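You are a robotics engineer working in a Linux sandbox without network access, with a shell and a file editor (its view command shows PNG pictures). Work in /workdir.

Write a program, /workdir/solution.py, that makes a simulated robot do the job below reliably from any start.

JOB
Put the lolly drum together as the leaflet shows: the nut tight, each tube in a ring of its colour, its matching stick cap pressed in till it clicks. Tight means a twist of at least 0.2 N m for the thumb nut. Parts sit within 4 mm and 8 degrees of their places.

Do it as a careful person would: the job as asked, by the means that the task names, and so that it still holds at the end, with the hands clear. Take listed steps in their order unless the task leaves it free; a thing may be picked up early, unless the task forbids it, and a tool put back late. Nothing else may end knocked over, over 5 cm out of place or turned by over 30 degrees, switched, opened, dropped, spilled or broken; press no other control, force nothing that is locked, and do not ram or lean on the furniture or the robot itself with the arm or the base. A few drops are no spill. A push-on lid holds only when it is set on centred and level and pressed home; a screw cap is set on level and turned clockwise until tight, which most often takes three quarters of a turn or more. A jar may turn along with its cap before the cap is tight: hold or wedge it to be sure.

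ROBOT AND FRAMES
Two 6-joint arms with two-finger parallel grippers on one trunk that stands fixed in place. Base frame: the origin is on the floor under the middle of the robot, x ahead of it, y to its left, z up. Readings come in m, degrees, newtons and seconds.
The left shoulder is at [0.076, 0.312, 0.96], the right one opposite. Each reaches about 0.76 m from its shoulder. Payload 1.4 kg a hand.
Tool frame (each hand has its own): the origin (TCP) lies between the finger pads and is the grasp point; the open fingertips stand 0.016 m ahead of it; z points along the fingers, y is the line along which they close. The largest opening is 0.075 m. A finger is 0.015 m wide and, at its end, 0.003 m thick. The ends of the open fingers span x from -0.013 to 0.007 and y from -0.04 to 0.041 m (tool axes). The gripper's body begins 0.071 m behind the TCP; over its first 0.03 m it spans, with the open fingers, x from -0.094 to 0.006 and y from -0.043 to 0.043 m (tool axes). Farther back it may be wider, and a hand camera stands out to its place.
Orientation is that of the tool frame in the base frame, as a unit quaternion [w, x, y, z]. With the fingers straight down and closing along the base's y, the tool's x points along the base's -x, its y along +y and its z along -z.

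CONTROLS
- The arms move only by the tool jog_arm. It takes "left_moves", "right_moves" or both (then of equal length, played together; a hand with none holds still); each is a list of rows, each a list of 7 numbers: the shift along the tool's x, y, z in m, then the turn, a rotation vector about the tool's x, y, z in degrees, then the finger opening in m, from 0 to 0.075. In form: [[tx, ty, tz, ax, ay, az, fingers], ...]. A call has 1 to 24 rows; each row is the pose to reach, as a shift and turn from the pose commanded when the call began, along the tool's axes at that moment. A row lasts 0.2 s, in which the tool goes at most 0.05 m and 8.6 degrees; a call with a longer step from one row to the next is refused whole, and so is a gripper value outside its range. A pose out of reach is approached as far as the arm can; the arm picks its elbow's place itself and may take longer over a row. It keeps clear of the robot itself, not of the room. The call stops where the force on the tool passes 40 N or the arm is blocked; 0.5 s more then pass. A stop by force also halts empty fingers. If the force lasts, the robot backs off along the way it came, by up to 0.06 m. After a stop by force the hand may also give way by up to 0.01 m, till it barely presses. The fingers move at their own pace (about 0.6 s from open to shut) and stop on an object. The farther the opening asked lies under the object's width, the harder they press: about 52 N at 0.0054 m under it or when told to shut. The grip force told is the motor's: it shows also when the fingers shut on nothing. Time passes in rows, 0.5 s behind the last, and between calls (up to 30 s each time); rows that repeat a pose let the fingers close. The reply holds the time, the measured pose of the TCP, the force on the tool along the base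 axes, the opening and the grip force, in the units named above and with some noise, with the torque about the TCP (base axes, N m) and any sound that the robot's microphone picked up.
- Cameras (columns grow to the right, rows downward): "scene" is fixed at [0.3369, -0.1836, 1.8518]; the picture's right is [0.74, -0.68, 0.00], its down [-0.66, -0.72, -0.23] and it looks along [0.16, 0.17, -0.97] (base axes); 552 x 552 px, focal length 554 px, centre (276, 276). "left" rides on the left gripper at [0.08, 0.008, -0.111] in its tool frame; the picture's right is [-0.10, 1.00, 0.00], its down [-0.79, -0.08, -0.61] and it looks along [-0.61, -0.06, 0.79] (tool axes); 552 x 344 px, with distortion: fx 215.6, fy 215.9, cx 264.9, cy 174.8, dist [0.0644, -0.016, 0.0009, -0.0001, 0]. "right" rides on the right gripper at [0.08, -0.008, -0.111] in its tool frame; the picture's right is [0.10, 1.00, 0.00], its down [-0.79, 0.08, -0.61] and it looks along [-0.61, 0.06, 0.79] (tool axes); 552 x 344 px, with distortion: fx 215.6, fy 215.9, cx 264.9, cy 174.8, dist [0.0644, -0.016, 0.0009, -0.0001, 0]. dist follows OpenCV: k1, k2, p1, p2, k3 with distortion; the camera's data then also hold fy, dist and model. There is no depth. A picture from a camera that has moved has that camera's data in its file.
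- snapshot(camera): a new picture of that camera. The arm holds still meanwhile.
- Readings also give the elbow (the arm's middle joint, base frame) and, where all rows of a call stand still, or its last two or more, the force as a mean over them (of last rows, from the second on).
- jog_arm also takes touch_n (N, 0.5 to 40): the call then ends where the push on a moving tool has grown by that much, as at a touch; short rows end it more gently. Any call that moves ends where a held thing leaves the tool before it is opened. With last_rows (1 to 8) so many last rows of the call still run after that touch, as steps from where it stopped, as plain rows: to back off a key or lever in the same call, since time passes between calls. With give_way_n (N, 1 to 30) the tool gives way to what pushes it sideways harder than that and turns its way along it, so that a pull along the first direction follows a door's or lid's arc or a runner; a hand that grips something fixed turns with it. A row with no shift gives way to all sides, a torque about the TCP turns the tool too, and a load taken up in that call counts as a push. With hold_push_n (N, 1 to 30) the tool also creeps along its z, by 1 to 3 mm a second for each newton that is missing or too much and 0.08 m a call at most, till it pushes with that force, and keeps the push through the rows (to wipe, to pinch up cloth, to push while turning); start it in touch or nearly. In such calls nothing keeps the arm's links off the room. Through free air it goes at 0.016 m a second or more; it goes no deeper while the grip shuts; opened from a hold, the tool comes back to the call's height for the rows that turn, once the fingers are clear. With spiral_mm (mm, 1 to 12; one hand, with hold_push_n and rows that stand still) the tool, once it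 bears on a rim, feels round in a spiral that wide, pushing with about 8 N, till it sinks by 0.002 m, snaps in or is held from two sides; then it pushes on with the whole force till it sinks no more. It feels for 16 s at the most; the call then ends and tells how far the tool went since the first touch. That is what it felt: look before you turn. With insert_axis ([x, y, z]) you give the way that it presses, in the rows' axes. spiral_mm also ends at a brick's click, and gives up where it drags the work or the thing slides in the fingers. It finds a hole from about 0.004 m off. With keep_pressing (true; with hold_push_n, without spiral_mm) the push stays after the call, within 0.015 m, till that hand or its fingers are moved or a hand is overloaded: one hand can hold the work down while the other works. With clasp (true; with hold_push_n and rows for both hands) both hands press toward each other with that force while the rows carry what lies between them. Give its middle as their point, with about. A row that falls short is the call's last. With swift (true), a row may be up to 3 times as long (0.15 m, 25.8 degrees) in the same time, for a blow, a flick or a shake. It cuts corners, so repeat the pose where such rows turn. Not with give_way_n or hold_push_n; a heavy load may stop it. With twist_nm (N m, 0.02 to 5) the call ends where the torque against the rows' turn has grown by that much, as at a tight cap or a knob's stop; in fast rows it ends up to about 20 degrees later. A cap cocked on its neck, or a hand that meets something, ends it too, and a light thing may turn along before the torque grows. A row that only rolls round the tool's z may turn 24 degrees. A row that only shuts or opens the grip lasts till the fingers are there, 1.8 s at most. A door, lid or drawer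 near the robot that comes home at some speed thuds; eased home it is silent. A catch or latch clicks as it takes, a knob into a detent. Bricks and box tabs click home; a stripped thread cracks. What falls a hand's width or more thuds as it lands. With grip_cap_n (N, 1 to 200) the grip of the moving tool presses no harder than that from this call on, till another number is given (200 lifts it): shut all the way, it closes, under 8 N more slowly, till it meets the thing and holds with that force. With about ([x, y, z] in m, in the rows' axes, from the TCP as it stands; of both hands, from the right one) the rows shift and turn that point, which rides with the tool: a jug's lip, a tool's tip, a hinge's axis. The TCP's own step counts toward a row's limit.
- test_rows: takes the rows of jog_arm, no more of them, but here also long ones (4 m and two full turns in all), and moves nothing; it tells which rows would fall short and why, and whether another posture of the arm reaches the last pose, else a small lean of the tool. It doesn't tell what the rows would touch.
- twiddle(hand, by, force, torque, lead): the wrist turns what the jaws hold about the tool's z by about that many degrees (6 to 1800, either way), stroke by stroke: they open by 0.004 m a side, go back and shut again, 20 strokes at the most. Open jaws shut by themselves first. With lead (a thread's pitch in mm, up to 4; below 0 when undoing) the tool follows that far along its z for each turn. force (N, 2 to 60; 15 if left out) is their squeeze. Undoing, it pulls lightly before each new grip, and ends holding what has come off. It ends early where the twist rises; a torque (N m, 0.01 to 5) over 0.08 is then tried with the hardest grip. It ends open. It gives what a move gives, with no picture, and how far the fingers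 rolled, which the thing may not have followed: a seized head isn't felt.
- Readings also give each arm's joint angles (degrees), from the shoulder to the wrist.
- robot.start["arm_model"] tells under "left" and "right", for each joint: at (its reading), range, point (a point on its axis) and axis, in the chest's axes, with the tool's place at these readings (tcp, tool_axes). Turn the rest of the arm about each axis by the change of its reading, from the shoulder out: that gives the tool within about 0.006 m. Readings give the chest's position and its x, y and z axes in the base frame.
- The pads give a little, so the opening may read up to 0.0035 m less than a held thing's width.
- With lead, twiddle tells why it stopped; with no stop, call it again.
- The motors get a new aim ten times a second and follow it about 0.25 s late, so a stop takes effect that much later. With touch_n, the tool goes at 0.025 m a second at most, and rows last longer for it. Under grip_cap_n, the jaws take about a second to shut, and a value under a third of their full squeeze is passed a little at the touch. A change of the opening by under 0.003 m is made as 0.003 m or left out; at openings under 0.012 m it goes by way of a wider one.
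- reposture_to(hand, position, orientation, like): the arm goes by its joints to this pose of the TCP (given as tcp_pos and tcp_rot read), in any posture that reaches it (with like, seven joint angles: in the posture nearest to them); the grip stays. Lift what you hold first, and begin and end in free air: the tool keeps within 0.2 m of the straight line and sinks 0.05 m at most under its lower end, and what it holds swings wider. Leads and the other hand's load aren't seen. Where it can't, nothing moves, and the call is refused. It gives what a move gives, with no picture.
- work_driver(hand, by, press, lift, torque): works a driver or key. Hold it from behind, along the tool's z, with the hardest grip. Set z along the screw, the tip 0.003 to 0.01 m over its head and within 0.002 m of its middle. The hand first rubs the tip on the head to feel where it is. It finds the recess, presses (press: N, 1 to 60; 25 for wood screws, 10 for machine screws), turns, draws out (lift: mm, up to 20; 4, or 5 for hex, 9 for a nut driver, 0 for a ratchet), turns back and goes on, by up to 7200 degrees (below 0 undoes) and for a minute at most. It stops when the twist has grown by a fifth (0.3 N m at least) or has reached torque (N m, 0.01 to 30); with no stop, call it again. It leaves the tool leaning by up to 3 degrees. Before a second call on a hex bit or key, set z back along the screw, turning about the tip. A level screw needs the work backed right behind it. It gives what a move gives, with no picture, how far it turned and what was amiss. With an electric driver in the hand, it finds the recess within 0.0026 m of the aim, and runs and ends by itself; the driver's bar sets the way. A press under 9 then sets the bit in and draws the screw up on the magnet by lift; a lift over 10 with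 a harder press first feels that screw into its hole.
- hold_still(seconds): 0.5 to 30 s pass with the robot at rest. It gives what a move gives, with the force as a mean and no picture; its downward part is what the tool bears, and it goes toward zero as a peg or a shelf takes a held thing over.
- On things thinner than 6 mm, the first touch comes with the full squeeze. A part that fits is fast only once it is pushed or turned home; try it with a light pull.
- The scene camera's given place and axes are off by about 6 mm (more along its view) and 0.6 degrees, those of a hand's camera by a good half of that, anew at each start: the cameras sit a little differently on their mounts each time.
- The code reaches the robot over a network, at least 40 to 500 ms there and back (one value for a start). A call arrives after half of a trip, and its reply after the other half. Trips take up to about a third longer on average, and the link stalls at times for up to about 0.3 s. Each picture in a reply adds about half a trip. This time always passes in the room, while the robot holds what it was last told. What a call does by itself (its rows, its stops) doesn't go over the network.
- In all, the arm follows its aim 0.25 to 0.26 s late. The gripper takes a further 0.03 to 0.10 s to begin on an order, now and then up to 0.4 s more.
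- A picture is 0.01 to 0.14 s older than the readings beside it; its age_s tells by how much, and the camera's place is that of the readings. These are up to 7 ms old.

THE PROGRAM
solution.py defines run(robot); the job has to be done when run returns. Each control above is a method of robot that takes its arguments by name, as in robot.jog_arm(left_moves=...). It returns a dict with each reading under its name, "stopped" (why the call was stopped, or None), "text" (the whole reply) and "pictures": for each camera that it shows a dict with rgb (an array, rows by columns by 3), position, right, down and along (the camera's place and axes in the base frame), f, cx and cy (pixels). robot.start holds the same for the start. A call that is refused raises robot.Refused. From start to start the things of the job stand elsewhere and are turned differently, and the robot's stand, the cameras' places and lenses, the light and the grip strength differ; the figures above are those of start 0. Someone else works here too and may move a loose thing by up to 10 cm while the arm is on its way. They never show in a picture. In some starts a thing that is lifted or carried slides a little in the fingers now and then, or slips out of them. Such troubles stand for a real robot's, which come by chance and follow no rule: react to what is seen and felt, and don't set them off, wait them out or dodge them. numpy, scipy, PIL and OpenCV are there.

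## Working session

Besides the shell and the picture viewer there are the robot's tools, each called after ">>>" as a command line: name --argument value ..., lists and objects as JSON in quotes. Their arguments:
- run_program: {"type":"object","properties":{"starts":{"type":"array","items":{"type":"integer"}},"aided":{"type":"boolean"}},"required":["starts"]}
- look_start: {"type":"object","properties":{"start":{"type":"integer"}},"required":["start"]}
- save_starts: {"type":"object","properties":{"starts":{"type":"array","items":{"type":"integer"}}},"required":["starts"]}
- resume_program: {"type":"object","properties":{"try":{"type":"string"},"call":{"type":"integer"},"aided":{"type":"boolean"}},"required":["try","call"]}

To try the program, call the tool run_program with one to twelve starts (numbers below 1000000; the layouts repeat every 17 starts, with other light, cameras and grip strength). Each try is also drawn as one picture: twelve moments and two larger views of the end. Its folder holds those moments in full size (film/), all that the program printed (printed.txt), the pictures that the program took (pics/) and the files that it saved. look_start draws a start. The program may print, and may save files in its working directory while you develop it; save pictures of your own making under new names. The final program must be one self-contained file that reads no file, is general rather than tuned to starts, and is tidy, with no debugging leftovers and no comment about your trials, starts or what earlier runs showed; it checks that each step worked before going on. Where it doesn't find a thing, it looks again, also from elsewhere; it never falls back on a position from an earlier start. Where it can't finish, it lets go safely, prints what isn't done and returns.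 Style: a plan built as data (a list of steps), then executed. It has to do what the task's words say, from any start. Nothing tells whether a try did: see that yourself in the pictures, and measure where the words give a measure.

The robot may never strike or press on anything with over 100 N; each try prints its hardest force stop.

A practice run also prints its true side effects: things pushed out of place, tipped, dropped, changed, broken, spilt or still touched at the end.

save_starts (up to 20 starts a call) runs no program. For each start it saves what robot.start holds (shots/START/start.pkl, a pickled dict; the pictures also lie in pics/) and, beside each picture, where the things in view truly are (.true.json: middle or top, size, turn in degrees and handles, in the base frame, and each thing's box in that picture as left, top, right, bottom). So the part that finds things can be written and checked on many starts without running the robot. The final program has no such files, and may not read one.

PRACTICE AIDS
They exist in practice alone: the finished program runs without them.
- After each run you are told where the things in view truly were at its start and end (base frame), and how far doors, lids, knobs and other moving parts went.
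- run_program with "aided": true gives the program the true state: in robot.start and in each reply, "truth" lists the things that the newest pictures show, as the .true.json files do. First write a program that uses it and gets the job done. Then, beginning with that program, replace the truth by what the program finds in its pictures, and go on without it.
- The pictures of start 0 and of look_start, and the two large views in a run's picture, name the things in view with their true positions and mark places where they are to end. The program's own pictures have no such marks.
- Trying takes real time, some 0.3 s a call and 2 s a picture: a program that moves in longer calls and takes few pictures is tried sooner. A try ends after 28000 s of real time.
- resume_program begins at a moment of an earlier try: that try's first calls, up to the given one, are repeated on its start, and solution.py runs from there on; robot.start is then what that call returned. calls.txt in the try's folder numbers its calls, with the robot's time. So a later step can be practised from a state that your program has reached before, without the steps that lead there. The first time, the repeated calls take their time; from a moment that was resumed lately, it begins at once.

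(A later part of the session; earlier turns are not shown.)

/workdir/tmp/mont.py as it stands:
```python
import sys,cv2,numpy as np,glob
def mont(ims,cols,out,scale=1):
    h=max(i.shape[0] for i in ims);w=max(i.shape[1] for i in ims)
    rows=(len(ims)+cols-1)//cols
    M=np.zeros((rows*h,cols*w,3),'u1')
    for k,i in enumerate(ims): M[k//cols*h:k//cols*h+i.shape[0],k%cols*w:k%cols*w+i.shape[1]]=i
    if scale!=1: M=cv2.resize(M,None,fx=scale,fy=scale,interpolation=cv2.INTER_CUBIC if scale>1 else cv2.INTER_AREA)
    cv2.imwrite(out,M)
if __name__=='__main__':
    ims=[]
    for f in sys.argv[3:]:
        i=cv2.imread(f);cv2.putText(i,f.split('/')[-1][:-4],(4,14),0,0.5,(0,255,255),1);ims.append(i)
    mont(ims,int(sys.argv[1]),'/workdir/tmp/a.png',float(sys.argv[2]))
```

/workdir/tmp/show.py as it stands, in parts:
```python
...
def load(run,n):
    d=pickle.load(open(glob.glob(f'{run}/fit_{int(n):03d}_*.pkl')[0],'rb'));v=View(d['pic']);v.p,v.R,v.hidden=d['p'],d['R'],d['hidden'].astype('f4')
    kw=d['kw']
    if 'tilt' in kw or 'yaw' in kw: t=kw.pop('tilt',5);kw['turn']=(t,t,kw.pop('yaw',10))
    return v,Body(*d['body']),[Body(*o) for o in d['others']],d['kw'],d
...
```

>>> run_program --starts '[56,57,58,59,60,61,62,64,65]' --aided true

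```text
start 56: the program ran to its end; ended at 999 s after 546 calls; force stops 0; side effects: none; picture: runs/028_start56/film.png
truly, at the start (base frame, m): lolly drum middle [0.568, 0.042, 0.787], turned -89.0 degrees; drum plate middle [0.658, 0.266, 0.734], turned -88.0 degrees; red lolly tube middle [0.512, -0.151, 0.774], turned -73.0 degrees; green lolly tube middle [0.451, -0.17, 0.774], turned -73.0 degrees; orange lolly tube middle [0.531, -0.213, 0.774], turned -73.0 degrees; red lolly tube middle [0.489, -0.293, 0.774], turned -73.0 degrees; green lolly tube middle [0.55, -0.274, 0.774], turned -73.0 degrees; orange lolly tube middle [0.47, -0.231, 0.774], turned -73.0 degrees; thumb nut middle [0.432, 0.05, 0.728], turned -114.0 degrees; red stick cap middle [0.433, 0.2, 0.771], turned -103.0 degrees; green stick cap middle [0.488, 0.187, 0.771], turned -103.0 degrees; orange stick cap middle [0.458, 0.305, 0.771], turned -103.0 degrees; red stick cap middle [0.5, 0.24, 0.771], turned -103.0 degrees; green stick cap middle [0.446, 0.253, 0.771], turned -103.0 degrees; orange stick cap middle [0.513, 0.292, 0.771], turned -103.0 degrees; stick holder middle [0.473, 0.246, 0.747], turned -103.0 degrees
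truly, at the end (base frame, m): lolly drum middle [0.474, -0.001, 0.787], turned -89.0 degrees; drum plate middle [0.474, -0.001, 0.826], turned -88.0 degrees; red lolly tube middle [0.476, -0.066, 0.792], turned -99.0 degrees; green lolly tube middle [0.533, -0.032, 0.792], turned -69.0 degrees; orange lolly tube middle [0.418, -0.036, 0.792], turned -45.0 degrees; red lolly tube middle [0.473, 0.065, 0.792], turned -31.0 degrees; green lolly tube middle [0.415, 0.03, 0.792], turned -25.0 degrees; orange lolly tube middle [0.531, 0.033, 0.792], turned -8.0 degrees; thumb nut middle [0.474, -0.001, 0.848], turned -172.0 degrees; red stick cap middle [0.476, -0.066, 0.828], turned -130.0 degrees; green stick cap middle [0.415, 0.03, 0.828], turned -125.0 degrees; orange stick cap middle [0.531, 0.033, 0.828], turned -135.0 degrees; red stick cap middle [0.473, 0.065, 0.828], turned -103.0 degrees; green stick cap middle [0.533, -0.032, 0.828], turned -123.0 degrees; orange stick cap middle [0.418, -0.036, 0.828], turned -124.0 degrees; stick holder middle [0.473, 0.247, 0.747], turned -104.0 degrees
layout 5
Trying to press stick cap 2 into a tube of its colour: the cap has not clicked.
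The lolly drum is put together.

start 57: the program ran to its end; ended at 822 s after 540 calls; force stops 0; side effects: none; picture: runs/028_start57/film.png
truly, at the start (base frame, m): lolly drum middle [0.608, 0.041, 0.787], turned -97.0 degrees; drum plate middle [0.668, 0.284, 0.734], turned -93.0 degrees; red lolly tube middle [0.543, -0.159, 0.774], turned -107.0 degrees; green lolly tube middle [0.482, -0.141, 0.774], turned -107.0 degrees; orange lolly tube middle [0.524, -0.221, 0.774], turned -107.0 degrees; red lolly tube middle [0.444, -0.263, 0.774], turned -107.0 degrees; green lolly tube middle [0.505, -0.282, 0.774], turned -107.0 degrees; orange lolly tube middle [0.463, -0.202, 0.774], turned -107.0 degrees; thumb nut middle [0.464, -0.062, 0.728], turned -100.0 degrees; red stick cap middle [0.448, 0.222, 0.771], turned -92.0 degrees; green stick cap middle [0.504, 0.22, 0.771], turned -92.0 degrees; orange stick cap middle [0.452, 0.33, 0.771], turned -92.0 degrees; red stick cap middle [0.506, 0.274, 0.771], turned -92.0 degrees; green stick cap middle [0.45, 0.276, 0.771], turned -92.0 degrees; orange stick cap middle [0.508, 0.328, 0.771], turned -92.0 degrees; tube holder middle [0.494, -0.211, 0.74], turned -107.0 degrees
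truly, at the end (base frame, m): lolly drum middle [0.463, 0.034, 0.787], turned -97.0 degrees; drum plate middle [0.462, 0.034, 0.826], turned -95.0 degrees; red lolly tube middle [0.457, -0.031, 0.792], turned -113.0 degrees; green lolly tube middle [0.408, 0.073, 0.792], turned -85.0 degrees; orange lolly tube middle [0.404, 0.007, 0.792], turned -78.0 degrees; red lolly tube middle [0.469, 0.1, 0.792], turned -72.0 degrees; green lolly tube middle [0.518, -0.004, 0.792], turned -114.0 degrees; orange lolly tube middle [0.523, 0.063, 0.792], turned -101.0 degrees; thumb nut middle [0.463, 0.034, 0.848], turned -70.0 degrees; red stick cap middle [0.457, -0.031, 0.828], turned -120.0 degrees; green stick cap middle [0.408, 0.073, 0.828], turned -115.0 degrees; orange stick cap middle [0.523, 0.063, 0.828], turned -128.0 degrees; red stick cap middle [0.469, 0.1, 0.828], turned -94.0 degrees; green stick cap middle [0.518, -0.004, 0.828], turned -122.0 degrees; orange stick cap middle [0.404, 0.007, 0.828], turned -118.0 degrees; stick holder middle [0.478, 0.275, 0.747], turned -92.0 degrees
layout 6
Trying to press stick cap 5 into a tube of its colour: the cap has not clicked.
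The lolly drum is put together.

start 58: the program ran to its end; ended at 608 s after 329 calls; force stops 0; side effects: none; picture: runs/028_start58/film.png
truly, at the start (base frame, m): lolly drum middle [0.589, 0.055, 0.787], turned -84.0 degrees; drum plate middle [0.664, 0.293, 0.734], turned -89.0 degrees; red lolly tube middle [0.531, -0.14, 0.774], turned -71.0 degrees; green lolly tube middle [0.471, -0.16, 0.774], turned -71.0 degrees; orange lolly tube middle [0.552, -0.2, 0.774], turned -71.0 degrees; red lolly tube middle [0.512, -0.281, 0.774], turned -71.0 degrees; green lolly tube middle [0.572, -0.261, 0.774], turned -71.0 degrees; orange lolly tube middle [0.491, -0.221, 0.774], turned -71.0 degrees; thumb nut middle [0.424, 0.028, 0.728], turned -70.0 degrees; red stick cap middle [0.441, 0.219, 0.771], turned -100.0 degrees; green stick cap middle [0.496, 0.21, 0.771], turned -100.0 degrees; orange stick cap middle [0.46, 0.326, 0.771], turned -100.0 degrees; red stick cap middle [0.506, 0.263, 0.771], turned -100.0 degrees; green stick cap middle [0.45, 0.273, 0.771], turned -100.0 degrees; orange stick cap middle [0.515, 0.316, 0.771], turned -100.0 degrees; stick holder middle [0.478, 0.268, 0.747], turned -100.0 degrees
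truly, at the end (base frame, m): lolly drum middle [0.479, 0.004, 0.787], turned -91.0 degrees; drum plate middle [0.478, 0.003, 0.826], turned -90.0 degrees; red lolly tube middle [0.531, -0.14, 0.774], turned -71.0 degrees; green lolly tube middle [0.471, -0.16, 0.774], turned -71.0 degrees; orange lolly tube middle [0.552, -0.2, 0.774], turned -71.0 degrees; red lolly tube middle [0.512, -0.281, 0.774], turned -70.0 degrees; green lolly tube middle [0.572, -0.261, 0.774], turned -71.0 degrees; orange lolly tube middle [0.536, 0.036, 0.792], turned -11.0 degrees; thumb nut middle [0.479, 0.004, 0.848], turned -89.0 degrees; red stick cap middle [0.441, 0.219, 0.771], turned -100.0 degrees; green stick cap middle [0.496, 0.21, 0.771], turned -100.0 degrees; orange stick cap middle [0.46, 0.326, 0.771], turned -100.0 degrees; red stick cap middle [0.506, 0.263, 0.771], turned -100.0 degrees; green stick cap middle [0.45, 0.273, 0.771], turned -100.0 degrees; orange stick cap middle [0.515, 0.316, 0.771], turned -100.0 degrees; stick holder middle [0.478, 0.268, 0.747], turned -100.0 degrees
layout 7
Trying to put tube 2 in a ring of its colour: TRICK never.
Trying to put tube 2 in a ring of its colour: TRICK never.
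Trying to put tube 2 in a ring of its colour: TRICK never.
Trying to put tube 2 in a ring of its colour: TRICK never.
Trying to put tube 2 in a ring of its colour: TRICK never.
Not done: put tube 2 in a ring of its colour; put tube 3 in a ring of its colour; put tube 4 in a ring of its colour; put tube 5 in a ring of its colour; put tube 6 in a ring of its colour; press stick cap 1 into a tube of its colour; press stick cap 2 into a tube of its colour; press stick cap 3 into a tube of its colour; press stick cap 4 into a tube of its colour; press stick cap 5 into a tube of its colour; press stick cap 6 into a tube of its colour.

start 59: the program ran to its end; ended at 759 s after 459 calls; force stops 0; side effects: none; picture: runs/028_start59/film.png
truly, at the start (base frame, m): lolly drum middle [0.593, 0.045, 0.787], turned -102.0 degrees; drum plate middle [0.661, 0.301, 0.734], turned -91.0 degrees; red lolly tube middle [0.504, -0.136, 0.774], turned -69.0 degrees; green lolly tube middle [0.444, -0.159, 0.774], turned -69.0 degrees; orange lolly tube middle [0.527, -0.196, 0.774], turned -69.0 degrees; red lolly tube middle [0.49, -0.279, 0.774], turned -69.0 degrees; green lolly tube middle [0.55, -0.256, 0.774], turned -69.0 degrees; orange lolly tube middle [0.467, -0.219, 0.774], turned -69.0 degrees; thumb nut middle [0.431, 0.062, 0.728], turned -74.0 degrees; red stick cap middle [0.443, 0.209, 0.771], turned -95.0 degrees; green stick cap middle [0.499, 0.204, 0.771], turned -95.0 degrees; orange stick cap middle [0.452, 0.317, 0.771], turned -95.0 degrees; red stick cap middle [0.503, 0.258, 0.771], turned -95.0 degrees; green stick cap middle [0.447, 0.263, 0.771], turned -95.0 degrees; orange stick cap middle [0.508, 0.312, 0.771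], turned -95.0 degrees; stick holder middle [0.475, 0.261, 0.747], turned -95.0 degrees
truly, at the end (base frame, m): lolly drum middle [0.471, 0.036, 0.787], turned -102.0 degrees; drum plate middle [0.47, 0.036, 0.826], turned -102.0 degrees; red lolly tube middle [0.456, -0.028, 0.792], turned -25.0 degrees; green lolly tube middle [0.52, -0.007, 0.792], turned -57.0 degrees; orange lolly tube middle [0.407, 0.016, 0.792], turned -39.0 degrees; red lolly tube middle [0.483, 0.101, 0.792], turned -29.0 degrees; green lolly tube middle [0.42, 0.08, 0.792], turned -5.0 degrees; orange lolly tube middle [0.532, 0.057, 0.792], turned 0.0 degrees; thumb nut middle [0.471, 0.036, 0.848], turned -99.0 degrees; red stick cap middle [0.443, 0.209, 0.771], turned -95.0 degrees; green stick cap middle [0.499, 0.205, 0.771], turned -95.0 degrees; orange stick cap middle [0.452, 0.317, 0.771], turned -98.0 degrees; red stick cap middle [0.503, 0.258, 0.771], turned -95.0 degrees; green stick cap middle [0.52, -0.007, 0.828], turned -125.0 degrees; orange stick cap middle [0.508, 0.312, 0.771], turned -95.0 degrees; stick holder middle [0.475, 0.261, 0.747], turned -95.0 degrees
layout 8
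Trying to press stick cap 2 into a tube of its colour: TRICK never.
Trying to press stick cap 2 into a tube of its colour: TRICK never.
Trying to press stick cap 2 into a tube of its colour: TRICK never.
Trying to press stick cap 2 into a tube of its colour: TRICK never.
Trying to press stick cap 2 into a tube of its colour: TRICK never.
Not done: press stick cap 2 into a tube of its colour; press stick cap 3 into a tube of its colour; press stick cap 4 into a tube of its colour; press stick cap 5 into a tube of its colour; press stick cap 6 into a tube of its colour.

start 60: the program ran to its end; ended at 187 s after 97 calls; force stops 0; side effects: none; picture: runs/028_start60/film.png
truly, at the start (base frame, m): lolly drum middle [0.592, 0.045, 0.787], turned -86.0 degrees; drum plate middle [0.653, 0.272, 0.734], turned -91.0 degrees; red lolly tube middle [0.58, -0.181, 0.774], turned -106.0 degrees; green lolly tube middle [0.519, -0.164, 0.774], turned -106.0 degrees; orange lolly tube middle [0.563, -0.243, 0.774], turned -106.0 degrees; red lolly tube middle [0.484, -0.287, 0.774], turned -106.0 degrees; green lolly tube middle [0.546, -0.304, 0.774], turned -106.0 degrees; orange lolly tube middle [0.501, -0.225, 0.774], turned -106.0 degrees; thumb nut middle [0.45, 0.122, 0.728], turned -110.0 degrees; red stick cap middle [0.432, 0.222, 0.771], turned -95.0 degrees; green stick cap middle [0.487, 0.218, 0.771], turned -95.0 degrees; orange stick cap middle [0.44, 0.33, 0.771], turned -95.0 degrees; red stick cap middle [0.492, 0.272, 0.771], turned -95.0 degrees; green stick cap middle [0.436, 0.276, 0.771], turned -95.0 degrees; orange stick cap middle [0.496, 0.326, 0.771], turned -95.0 degrees; stick holder middle [0.464, 0.274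, 0.747], turned -95.0 degrees
truly, at the end (base frame, m): lolly drum middle [0.592, 0.046, 0.787], turned -86.0 degrees; drum plate middle [0.592, 0.045, 0.826], turned -88.0 degrees; red lolly tube middle [0.58, -0.181, 0.774], turned -106.0 degrees; green lolly tube middle [0.519, -0.164, 0.774], turned -106.0 degrees; orange lolly tube middle [0.563, -0.243, 0.774], turned -106.0 degrees; red lolly tube middle [0.484, -0.287, 0.774], turned -106.0 degrees; green lolly tube middle [0.546, -0.304, 0.774], turned -106.0 degrees; orange lolly tube middle [0.501, -0.225, 0.774], turned -106.0 degrees; thumb nut middle [0.453, 0.104, 0.734], turned 153.0 degrees; red stick cap middle [0.432, 0.222, 0.771], turned -95.0 degrees; green stick cap middle [0.487, 0.218, 0.771], turned -95.0 degrees; orange stick cap middle [0.44, 0.33, 0.771], turned -95.0 degrees; red stick cap middle [0.492, 0.272, 0.771], turned -95.0 degrees; green stick cap middle [0.436, 0.276, 0.771], turned -95.0 degrees; orange stick cap middle [0.496, 0.326, 0.771], turned -95.0 degrees; stick holder middle [0.464, 0.274, 0.747], turned -95.0 degrees
layout 9
Trying to pick up the nut: a part has slipped out of the left hand.
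Trying to pick up the nut: a thing does not show where it was expected.
Trying to pick up the nut: a thing does not show where it was expected.
Trying to pick up the nut: a thing does not show where it was expected.
Trying to pick up the nut: a thing does not show where it was expected.
Not done: pick up the nut; draw the drum within reach of both hands; set the nut on the stud; tighten the nut; put tube 1 in a ring of its colour; put tube 2 in a ring of its colour; put tube 3 in a ring of its colour; put tube 4 in a ring of its colour; put tube 5 in a ring of its colour; put tube 6 in a ring of its colour; press stick cap 1 into a tube of its colour; press stick cap 2 into a tube of its colour; press stick cap 3 into a tube of its colour; press stick cap 4 into a tube of its colour; press stick cap 5 into a tube of its colour; press stick cap 6 into a tube of its colour.

start 61: the program ran to its end; ended at 1005 s after 535 calls; force stops 0; side effects: none; picture: runs/028_start61/film.png
truly, at the start (base frame, m): lolly drum middle [0.57, 0.054, 0.787], turned -92.0 degrees; drum plate middle [0.654, 0.295, 0.734], turned -83.0 degrees; red lolly tube middle [0.589, -0.159, 0.774], turned -87.0 degrees; green lolly tube middle [0.525, -0.163, 0.774], turned -87.0 degrees; orange lolly tube middle [0.592, -0.223, 0.774], turned -87.0 degrees; red lolly tube middle [0.532, -0.29, 0.774], turned -87.0 degrees; green lolly tube middle [0.596, -0.287, 0.774], turned -87.0 degrees; orange lolly tube middle [0.528, -0.227, 0.774], turned -87.0 degrees; thumb nut middle [0.435, -0.006, 0.728], turned -63.0 degrees; red stick cap middle [0.441, 0.21, 0.771], turned -94.0 degrees; green stick cap middle [0.497, 0.207, 0.771], turned -94.0 degrees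; orange stick cap middle [0.448, 0.318, 0.771], turned -94.0 degrees; red stick cap middle [0.501, 0.261, 0.771], turned -94.0 degrees; green stick cap middle [0.445, 0.264, 0.771], turned -94.0 degrees; orange stick cap middle [0.504, 0.315, 0.771], turned -94.0 degrees; stick holder middle [0.473, 0.263, 0.747], turned -94.0 degrees
truly, at the end (base frame, m): lolly drum middle [0.479, -0.001, 0.787], turned -93.0 degrees; drum plate middle [0.479, -0.002, 0.826], turned -93.0 degrees; red lolly tube middle [0.476, -0.068, 0.792], turned -82.0 degrees; green lolly tube middle [0.535, -0.037, 0.792], turned -90.0 degrees; orange lolly tube middle [0.42, -0.032, 0.792], turned -58.0 degrees; red lolly tube middle [0.483, 0.064, 0.792], turned -25.0 degrees; green lolly tube middle [0.424, 0.034, 0.792], turned -32.0 degrees; orange lolly tube middle [0.538, 0.028, 0.792], turned -106.0 degrees; thumb nut middle [0.479, -0.001, 0.848], turned -80.0 degrees; red stick cap middle [0.476, -0.068, 0.828], turned -122.0 degrees; green stick cap middle [0.424, 0.034, 0.828], turned -117.0 degrees; orange stick cap middle [0.538, 0.028, 0.828], turned -129.0 degrees; red stick cap middle [0.483, 0.064, 0.828], turned -88.0 degrees; green stick cap middle [0.535, -0.037, 0.828], turned -123.0 degrees; orange stick cap middle [0.42, -0.032, 0.828], turned 180.0 degrees; stick holder middle [0.473, 0.263, 0.747], turned -94.0 degrees
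layout 10
Trying to put the plate on the post: a part has slipped out of the left hand.
Trying to put the plate on the post: a part has slipped out of the left hand.
The lolly drum is put together.

start 62: the program ran to its end; ended at 920 s after 584 calls; force stops 0; side effects: none; picture: runs/028_start62/film.png
truly, at the start (base frame, m): lolly drum middle [0.599, 0.051, 0.787], turned -85.0 degrees; drum plate middle [0.671, 0.319, 0.734], turned -98.0 degrees; red lolly tube middle [0.559, -0.161, 0.774], turned -76.0 degrees; green lolly tube middle [0.497, -0.177, 0.774], turned -76.0 degrees; orange lolly tube middle [0.575, -0.223, 0.774], turned -76.0 degrees; red lolly tube middle [0.529, -0.301, 0.774], turned -76.0 degrees; green lolly tube middle [0.591, -0.285, 0.774], turned -76.0 degrees; orange lolly tube middle [0.513, -0.239, 0.774], turned -76.0 degrees; thumb nut middle [0.434, 0.046, 0.728], turned -113.0 degrees; red stick cap middle [0.42, 0.21, 0.771], turned -91.0 degrees; green stick cap middle [0.476, 0.209, 0.771], turned -91.0 degrees; orange stick cap middle [0.423, 0.318, 0.771], turned -91.0 degrees; red stick cap middle [0.477, 0.263, 0.771], turned -91.0 degrees; green stick cap middle [0.421, 0.264, 0.771], turned -91.0 degrees; orange stick cap middle [0.479, 0.317, 0.771], turned -91.0 degrees; stick holder middle [0.449, 0.264, 0.747], turned -91.0 degrees
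truly, at the end (base frame, m): lolly drum middle [0.477, 0.0, 0.787], turned -83.0 degrees; drum plate middle [0.477, 0.0, 0.826], turned -83.0 degrees; red lolly tube middle [0.485, -0.065, 0.792], turned -87.0 degrees; green lolly tube middle [0.539, -0.026, 0.792], turned -69.0 degrees; orange lolly tube middle [0.424, -0.04, 0.792], turned -46.0 degrees; red lolly tube middle [0.469, 0.065, 0.792], turned -23.0 degrees; green lolly tube middle [0.417, 0.026, 0.792], turned -28.0 degrees; orange lolly tube middle [0.53, 0.039, 0.792], turned -10.0 degrees; thumb nut middle [0.477, 0.0, 0.848], turned -141.0 degrees; red stick cap middle [0.485, -0.065, 0.828], turned -104.0 degrees; green stick cap middle [0.512, 0.175, 0.733], turned 14.0 degrees; orange stick cap middle [0.53, 0.039, 0.828], turned -124.0 degrees; red stick cap middle [0.469, 0.065, 0.828], turned -95.0 degrees; green stick cap middle [0.539, -0.026, 0.828], turned -116.0 degrees; orange stick cap middle [0.424, -0.04, 0.828], turned -98.0 degrees; stick holder middle [0.449, 0.264, 0.747], turned -92.0 degrees
layout 11
Trying to press stick cap 2 into a tube of its colour: a part has slipped out of the left hand.
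Trying to press stick cap 6 into a tube of its colour: a part has slipped out of the left hand.
Trying to press stick cap 6 into a tube of its colour: a part has slipped out of the left hand.
Trying to press stick cap 6 into a tube of its colour: a thing does not show where it was expected.
Trying to press stick cap 6 into a tube of its colour: a thing does not show where it was expected.
Trying to press stick cap 6 into a tube of its colour: a thing does not show where it was expected.
Not done: press stick cap 6 into a tube of its colour.

start 64: the program ran to its end; ended at 982 s after 547 calls; force stops 0; side effects: none; picture: runs/028_start64/film.png
truly, at the start (base frame, m): lolly drum middle [0.594, 0.057, 0.787], turned -90.0 degrees; drum plate middle [0.669, 0.297, 0.734], turned -95.0 degrees; red lolly tube middle [0.527, -0.165, 0.774], turned -104.0 degrees; green lolly tube middle [0.465, -0.149, 0.774], turned -104.0 degrees; orange lolly tube middle [0.511, -0.227, 0.774], turned -104.0 degrees; red lolly tube middle [0.433, -0.273, 0.774], turned -104.0 degrees; green lolly tube middle [0.495, -0.289, 0.774], turned -104.0 degrees; orange lolly tube middle [0.449, -0.211, 0.774], turned -104.0 degrees; thumb nut middle [0.443, -0.041, 0.728], turned -95.0 degrees; red stick cap middle [0.448, 0.249, 0.771], turned -94.0 degrees; green stick cap middle [0.504, 0.245, 0.771], turned -94.0 degrees; orange stick cap middle [0.456, 0.357, 0.771], turned -94.0 degrees; red stick cap middle [0.508, 0.299, 0.771], turned -94.0 degrees; green stick cap middle [0.452, 0.303, 0.771], turned -94.0 degrees; orange stick cap middle [0.512, 0.353, 0.771], turned -94.0 degrees; tube holder middle [0.48, -0.219, 0.74], turned -104.0 degrees
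truly, at the end (base frame, m): lolly drum middle [0.472, -0.002, 0.787], turned -95.0 degrees; drum plate middle [0.472, -0.003, 0.826], turned -94.0 degrees; red lolly tube middle [0.467, -0.069, 0.792], turned -98.0 degrees; green lolly tube middle [0.527, -0.041, 0.792], turned -93.0 degrees; orange lolly tube middle [0.412, -0.032, 0.792], turned -75.0 degrees; red lolly tube middle [0.477, 0.063, 0.792], turned -68.0 degrees; green lolly tube middle [0.417, 0.035, 0.792], turned -78.0 degrees; orange lolly tube middle [0.532, 0.026, 0.792], turned -99.0 degrees; thumb nut middle [0.472, -0.002, 0.848], turned -124.0 degrees; red stick cap middle [0.467, -0.069, 0.828], turned -129.0 degrees; green stick cap middle [0.417, 0.035, 0.828], turned -124.0 degrees; orange stick cap middle [0.532, 0.026, 0.828], turned -135.0 degrees; red stick cap middle [0.477, 0.063, 0.828], turned -168.0 degrees; green stick cap middle [0.527, -0.041, 0.828], turned -136.0 degrees; orange stick cap middle [0.412, -0.032, 0.828], turned 179.0 degrees; stick holder middle [0.48, 0.301, 0.747], turned -94.0 degrees
layout 13
Trying to put tube 2 in a ring of its colour: a part has slipped out of the right hand.
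Trying to put tube 6 in a ring of its colour: a part has slipped out of the right hand.
The lolly drum is put together.

start 65: the program ran to its end; ended at 908 s after 558 calls; force stops 0; side effects: none; picture: runs/028_start65/film.png
truly, at the start (base frame, m): lolly drum middle [0.602, 0.047, 0.787], turned -79.0 degrees; drum plate middle [0.656, 0.281, 0.734], turned -92.0 degrees; red lolly tube middle [0.535, -0.121, 0.774], turned -94.0 degrees; green lolly tube middle [0.471, -0.117, 0.774], turned -94.0 degrees; orange lolly tube middle [0.531, -0.185, 0.774], turned -94.0 degrees; red lolly tube middle [0.463, -0.245, 0.774], turned -94.0 degrees; green lolly tube middle [0.527, -0.249, 0.774], turned -94.0 degrees; orange lolly tube middle [0.467, -0.181, 0.774], turned -94.0 degrees; thumb nut middle [0.429, -0.029, 0.728], turned -85.0 degrees; red stick cap middle [0.441, 0.247, 0.771], turned -99.0 degrees; green stick cap middle [0.496, 0.239, 0.771], turned -99.0 degrees; orange stick cap middle [0.457, 0.354, 0.771], turned -99.0 degrees; red stick cap middle [0.504, 0.292, 0.771], turned -99.0 degrees; green stick cap middle [0.449, 0.301, 0.771], turned -99.0 degrees; orange stick cap middle [0.512, 0.346, 0.771], turned -99.0 degrees; stick holder middle [0.476, 0.297, 0.747], turned -99.0 degrees
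truly, at the end (base frame, m): lolly drum middle [0.484, 0.047, 0.787], turned -72.0 degrees; drum plate middle [0.484, 0.047, 0.826], turned -72.0 degrees; red lolly tube middle [0.505, -0.015, 0.792], turned -105.0 degrees; green lolly tube middle [0.549, 0.034, 0.792], turned -91.0 degrees; orange lolly tube middle [0.439, -0.001, 0.792], turned -49.0 degrees; red lolly tube middle [0.462, 0.11, 0.792], turned -56.0 degrees; green lolly tube middle [0.419, 0.062, 0.792], turned -71.0 degrees; orange lolly tube middle [0.528, 0.096, 0.792], turned -104.0 degrees; thumb nut middle [0.484, 0.047, 0.848], turned -97.0 degrees; red stick cap middle [0.505, -0.015, 0.828], turned -118.0 degrees; green stick cap middle [0.419, 0.062, 0.828], turned -121.0 degrees; orange stick cap middle [0.528, 0.096, 0.828], turned -130.0 degrees; red stick cap middle [0.462, 0.11, 0.828], turned -162.0 degrees; green stick cap middle [0.549, 0.034, 0.828], turned -178.0 degrees; orange stick cap middle [0.439, -0.001, 0.828], turned -176.0 degrees; stick holder middle [0.477, 0.297, 0.747], turned -99.0 degrees
layout 14
Trying to put tube 6 in a ring of its colour: the part has slid in the fingers.
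Trying to press stick cap 2 into a tube of its colour: a part has slipped out of the left hand.
Trying to press stick cap 6 into a tube of its colour: a part has slipped out of the left hand.
The lolly drum is put together.
```

```bash
cd /workdir && grep -h -o "TROUBLE a part has slipped[^@]*@.*" runs/0{19,20,22,25}_start*/log.txt | sort | uniq -c; for r in 019 020 022 025 026 028; do python3 tmp/sum.py $r | grep -B2 "slid s" | grep -o "^## [0-9]*\|slid s.*" | tr '\n' ' '; echo; done; f=$(ls runs/028_start60/pics/*left.png | tail -4); echo $f; python3 - <<'EOF'
import glob,json
for f in sorted(glob.glob('/workdir/runs/028_start60/pics/*.json'))[-3:]:
    d=json.load(open(f)); print(f, list(d.keys()))
EOF
python3 tmp/mont.py 2 1 $f
```

```text
      1 TROUBLE a part has slipped out of the left hand @ fit_plate>travel>move>follow>send
      7 TROUBLE a part has slipped out of the right hand @ set_tube>bring>fetch>lift>move>follow>send


## 25 slid s6@200(1.6,-0.,4.5;0.5) ## 31 slid s14@420(1.8,-0.7,4.2;0.3) ## 37 slid s16@490(1.5,0.4,4.4;1.0) ## 39 slid s10@308(4.9,0.,-0.1;4.0) 
## 47 slid s9@309(3.7,-0.1,-2.6;4.2) 

## 65 slid s11@332(9.2,-1.9,0.1;4.8) 
runs/028_start60/pics/088_left.png runs/028_start60/pics/098_left.png runs/028_start60/pics/108_left.png runs/028_start60/pics/117_left.png
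/workdir/runs/028_start60/pics/114_scene.json ['position', 'right', 'down', 'along', 'f', 'cx', 'cy', 'age_s']
/workdir/runs/028_start60/pics/117_left.json ['position', 'right', 'down', 'along', 'f', 'cx', 'cy', 'fy', 'dist', 'model', 'age_s']
/workdir/runs/028_start60/pics/118_scene.json ['position', 'right', 'down', 'along', 'f', 'cx', 'cy', 'age_s']Traceback (most recent call last):
  File "/workdir/tmp/sum.py", line 30, in <module>
    print('##',d.split('start')[1],'snaps',sum('snap' in l for l in L),'F',','.join(snap),'cap',*sits,'| tube',*tsits,'| landings',land,'| strokes',tw[-1][0]+1 if tw else 0,'tw',*[int(t[1]) for t in tw[-4:]],'gap',gap)
                                                                           ~~~~~~~~^^^^^^
TypeError: sequence item 0: expected str instance, NoneType found
Traceback (most recent call last):
  File "/workdir/tmp/sum.py", line 30, in <module>
    print('##',d.split('start')[1],'snaps',sum('snap' in l for l in L),'F',','.join(snap),'cap',*sits,'| tube',*tsits,'| landings',land,'| strokes',tw[-1][0]+1 if tw else 0,'tw',*[int(t[1]) for t in tw[-4:]],'gap',gap)
                                                                           ~~~~~~~~^^^^^^
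TypeError: sequence item 0: expected str instance, NoneType found
```

View /workdir/tmp/a.png

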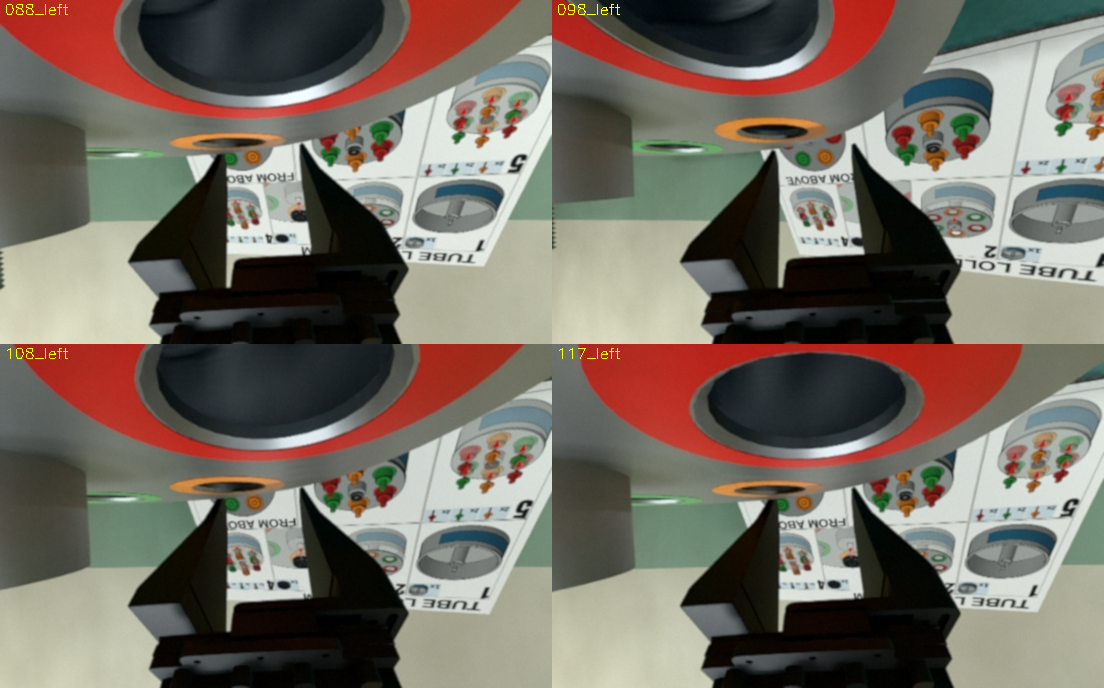

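```bash
cd /workdir && ls && cat build.sh final.sh && wc -l dev/*.py && cat dev/b_parts.py
```

```text
build.sh
dev
final.sh
old
pics
runs
shots
solution.py
start0
tmp
#!/bin/bash
# usage: build.sh [experiment file]   (dev build)
cd /workdir; cat dev/a_geo.py dev/b_vis.py <(echo;echo) dev/b_fit.py <(echo;echo) dev/b_parts.py <(echo;echo) dev/c_arm.py dev/z_dev.py ${1:-dev/x_exp.py} dev/d_job.py > solution.py; python3 -c "import ast;ast.parse(open('/workdir/solution.py').read())"; python3 tmp/lint.py
#!/bin/bash
# final build: strips the lines tagged #DEV
cd /workdir; cat dev/head.py dev/a_geo.py dev/b_vis.py <(echo;echo) dev/b_fit.py <(echo;echo) dev/b_parts.py <(echo;echo) dev/c_arm.py dev/d_job.py | grep -v '#DEV$' > ${1:-solution.py}
python3 -c "import ast;ast.parse(open('${1:-solution.py}').read())"; python3 tmp/lint.py ${1:-solution.py}
    63 dev/a_geo.py
   187 dev/b_fit.py
   101 dev/b_parts.py
    71 dev/b_vis.py
    32 dev/base0.py
   311 dev/c_arm.py
   746 dev/d_job.py
    50 dev/dbg.py
    21 dev/e1.py
    61 dev/e10.py
    15 dev/e11.py
     5 dev/e12.py
    13 dev/e13.py
    20 dev/e14.py
    34 dev/e15.py
    22 dev/e2.py
    25 dev/e3.py
    33 dev/e4.py
    25 dev/e5.py
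    20 dev/e6.py
    66 dev/e7.py
    46 dev/e8.py
    36 dev/e9.py
     6 dev/head.py
   224 dev/old_job.py
   240 dev/vis.py
     3 dev/x_exp.py
    54 dev/x_tricks.py
    70 dev/z_dev.py
  2600 total
# ---------------------------------------------------------------- parts (origin: middle of the foot)

TABLE, WHOLE_TABLE = 0.72, ((0.37, 0.80), (-0.45, 0.50))
DRUM_RADIUS, RIM, STUD_TOP = 0.0974, 0.0923, 0.134
PLATE_TOP, HUB_TOP = 0.004, 0.028
TUBE_LENGTH, COLLAR = 0.092, 0.0714
CAP_LENGTH, FLANGE, PLUG = 0.083, 0.0563, 0.046
NUT_HEIGHT = 0.016
SKIN = 1e-4
MIDDLE = np.zeros(3)

RINGS = [(0.066 * level(60 * k), COLOURS[k % 3]) for k in range(6)]
TUBE_SLOTS = [np.array([(k % 3 - 1) * 0.064, (0.5 - k // 3) * 0.064, 0.008]) for k in range(6)]
CAP_SLOTS = [np.array([(k % 3 - 1) * 0.054, (0.5 - k // 3) * 0.056, 0.010]) for k in range(6)]

DRUM = [(0, 0, DRUM_RADIUS, RIM - 0.003, RIM, 'shiny'), (0, 0, 0.0908, RIM, RIM + SKIN, 'inside'),
        (0, 0, 0.0032, 0.121, STUD_TOP, 'stud')]
PLATE = [(0, 0, 0.097, PLATE_TOP - SKIN, PLATE_TOP, 'steel'), (0, 0, 0.019, PLATE_TOP, HUB_TOP, 'hub'),
         (0, 0, 0.0043, HUB_TOP, HUB_TOP + SKIN, 'bore')]
PLATE += [(*spot[:2], radius, PLATE_TOP, PLATE_TOP + k * SKIN, paint) for spot, colour in RINGS
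          for k, radius, paint in ((1, 0.0235, colour), (2, 0.0153, 'hole'))]
NUT = [(0, 0, 0.015, 0.007, NUT_HEIGHT, 'dark'), (0, 0, 0.0042, NUT_HEIGHT, NUT_HEIGHT + SKIN, 'bore'),
       (0, 0, 0.01, 0, 0.007, 'blind')]


def tube(colour, foot=MIDDLE, sunk=0.0):
    """A tube's pieces, without the length that is sunk in a hole."""
    x, y, z = foot
    pieces = [(x, y, 0.017, z + COLLAR, z + TUBE_LENGTH, colour), (x, y, 0.013, z + max(sunk, 0.004), z + COLLAR, 'steel tube'),
              (x, y, 0.01015, z + TUBE_LENGTH, z + TUBE_LENGTH + SKIN, 'bore')]
    return pieces if sunk else pieces + [(x, y, 0.0095, z, z + 0.004, 'steel tube')]


def cap(colour, foot=MIDDLE, sunk=0.0):
    """A cap's pieces, without the length that is sunk in a hole."""
    x, y, z = foot
    pieces = [(x, y, 0.0153, z + FLANGE - 0.003, z + FLANGE, colour), (x, y, 0.0062, z + FLANGE, z + CAP_LENGTH - 0.0022, colour),
              (x, y, 0.004, z + CAP_LENGTH - 0.0022, z + CAP_LENGTH, colour)]
    stem = [(x, y, 0.0086, z + PLUG, z + FLANGE - 0.003, colour), (x, y, 0.0027, z + max(sunk, 0.0008), z + PLUG, colour)]
    return pieces if sunk > 0.04 else pieces + stem


def circle(middle, radius, count=24):
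    return np.asarray(middle) + radius * np.array([level(a) for a in np.arange(count) * 360 / count])


def colour_at(view, middle, radius):
    """The paint of a level ring."""
    return max(COLOURS, key=lambda colour: view.paint(colour, circle(middle, radius)).mean())


def label_yaw(view, drum):
    """The drum's yaw from its two blue labels, whose middles lie across the key of the post."""
    turns = np.arange(-180, 180, 0.25)
    ring = circle((0, 0, 0), 1.0, len(turns)) @ rot_z(-180).T
    pixels = view.project(drum.at(0.093 * ring[:, None] + np.outer(np.arange(0.032, 0.069, 0.003), UP)))
    shown = view.shows(pixels) & (ring @ ((view.p - drum.p) @ drum.R) > 0.123)[:, None]
    blue = np.sum(view.sample(view.maps['blue'], pixels) * shown, 1) / np.maximum(shown.sum(1), 1)
    evidence = (shown.sum(1) > 4) * (blue - 0.35)
    yaws = np.arange(-90, 90, 0.25)
    scores = (np.abs(wrap(turns - yaws[:, None] - 90, 180)) < 60) @ evidence
    if scores.max() < 8:
        raise Trouble("the drum's label does not show")
    return drum.yaw + yaws[scores.argmax()]


# Things are found from above by circles (paint, middle, radius, weight) at one height.
DRUM_MARKS = [('steel', MIDDLE, 0.094, 0.5), ('steel', MIDDLE, 0.06, 0.5), ('table', MIDDLE, 0.08, -1), ('steel', MIDDLE, 0.108, -0.5),
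              ('painted', MIDDLE, 0.066, -1), ('bright', MIDDLE, 0.094, 1), ('bright', MIDDLE, 0.102, -1)]
NUT_MARKS = [('table', MIDDLE, 0.024, 1), ('table', MIDDLE, 0.008, -1), ('painted', MIDDLE, 0.008, -1),
             ('bright', MIDDLE, 0.024, 1), ('bright', MIDDLE, 0.009, -1)]
RING_MARK = ((0.0195, 1), (0.006, -0.5), (0.031, -0.5))
TUBE_MARK = ((0.0135, 1), (0.003, -0.33), (0.025, -0.67))
CAP_MARK = ((0.011, 0.5), (0.003, 0.5), (0.023, -1))


def marks(spots, mark):
    return [(paint, spot, radius, weight / len(spots)) for spot, paint in spots for radius, weight in mark]


def search(view, marks, height, taken, yaws, zone, cell=0.002):
    """The best place on the table for a pattern, outside the circles taken: middle, yaw and score."""
    border = int(0.12 / cell)
    x, y = np.meshgrid(*(np.arange(low - border * cell, high + border * cell, cell) for low, high in zone), indexing='ij')
    pixels = view.project(np.stack([x, y, np.full_like(x, TABLE + height)], -1))
    shown, rings = view.shows(pixels), {}
    for paint, radius in {(mark[0], mark[2]) for mark in marks}:
        span = np.arange(-int(radius / cell) - 2, int(radius / cell) + 3)
        kernel = ramp(np.abs(np.hypot(*np.meshgrid(span, span)) - radius / cell), 1.5, 0.5)
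        rings[paint, radius] = cv2.filter2D(view.sample(view.maps[paint], pixels) * shown, -1, kernel / kernel.sum())
    x, y = x[border:-border, border:-border], y[border:-border, border:-border]
    barred = sum((np.hypot(x - p[0], y - p[1]) < radius for p, radius in taken), np.zeros(x.shape, np.float32))
    best = (None, 0.0, -np.inf)
    for yaw in yaws:
        score = -9 * barred
        for paint, middle, radius, weight in marks:
            i, j = border + np.rint(rot_z(yaw) @ middle / cell).astype(int)[:2]
            score += weight * rings[paint, radius][i:i + x.shape[0], j:j + x.shape[1]]
        if score.max() > best[2]:
            best = (np.array([x.flat[score.argmax()], y.flat[score.argmax()], TABLE]), yaw, score.max())
    return best
```

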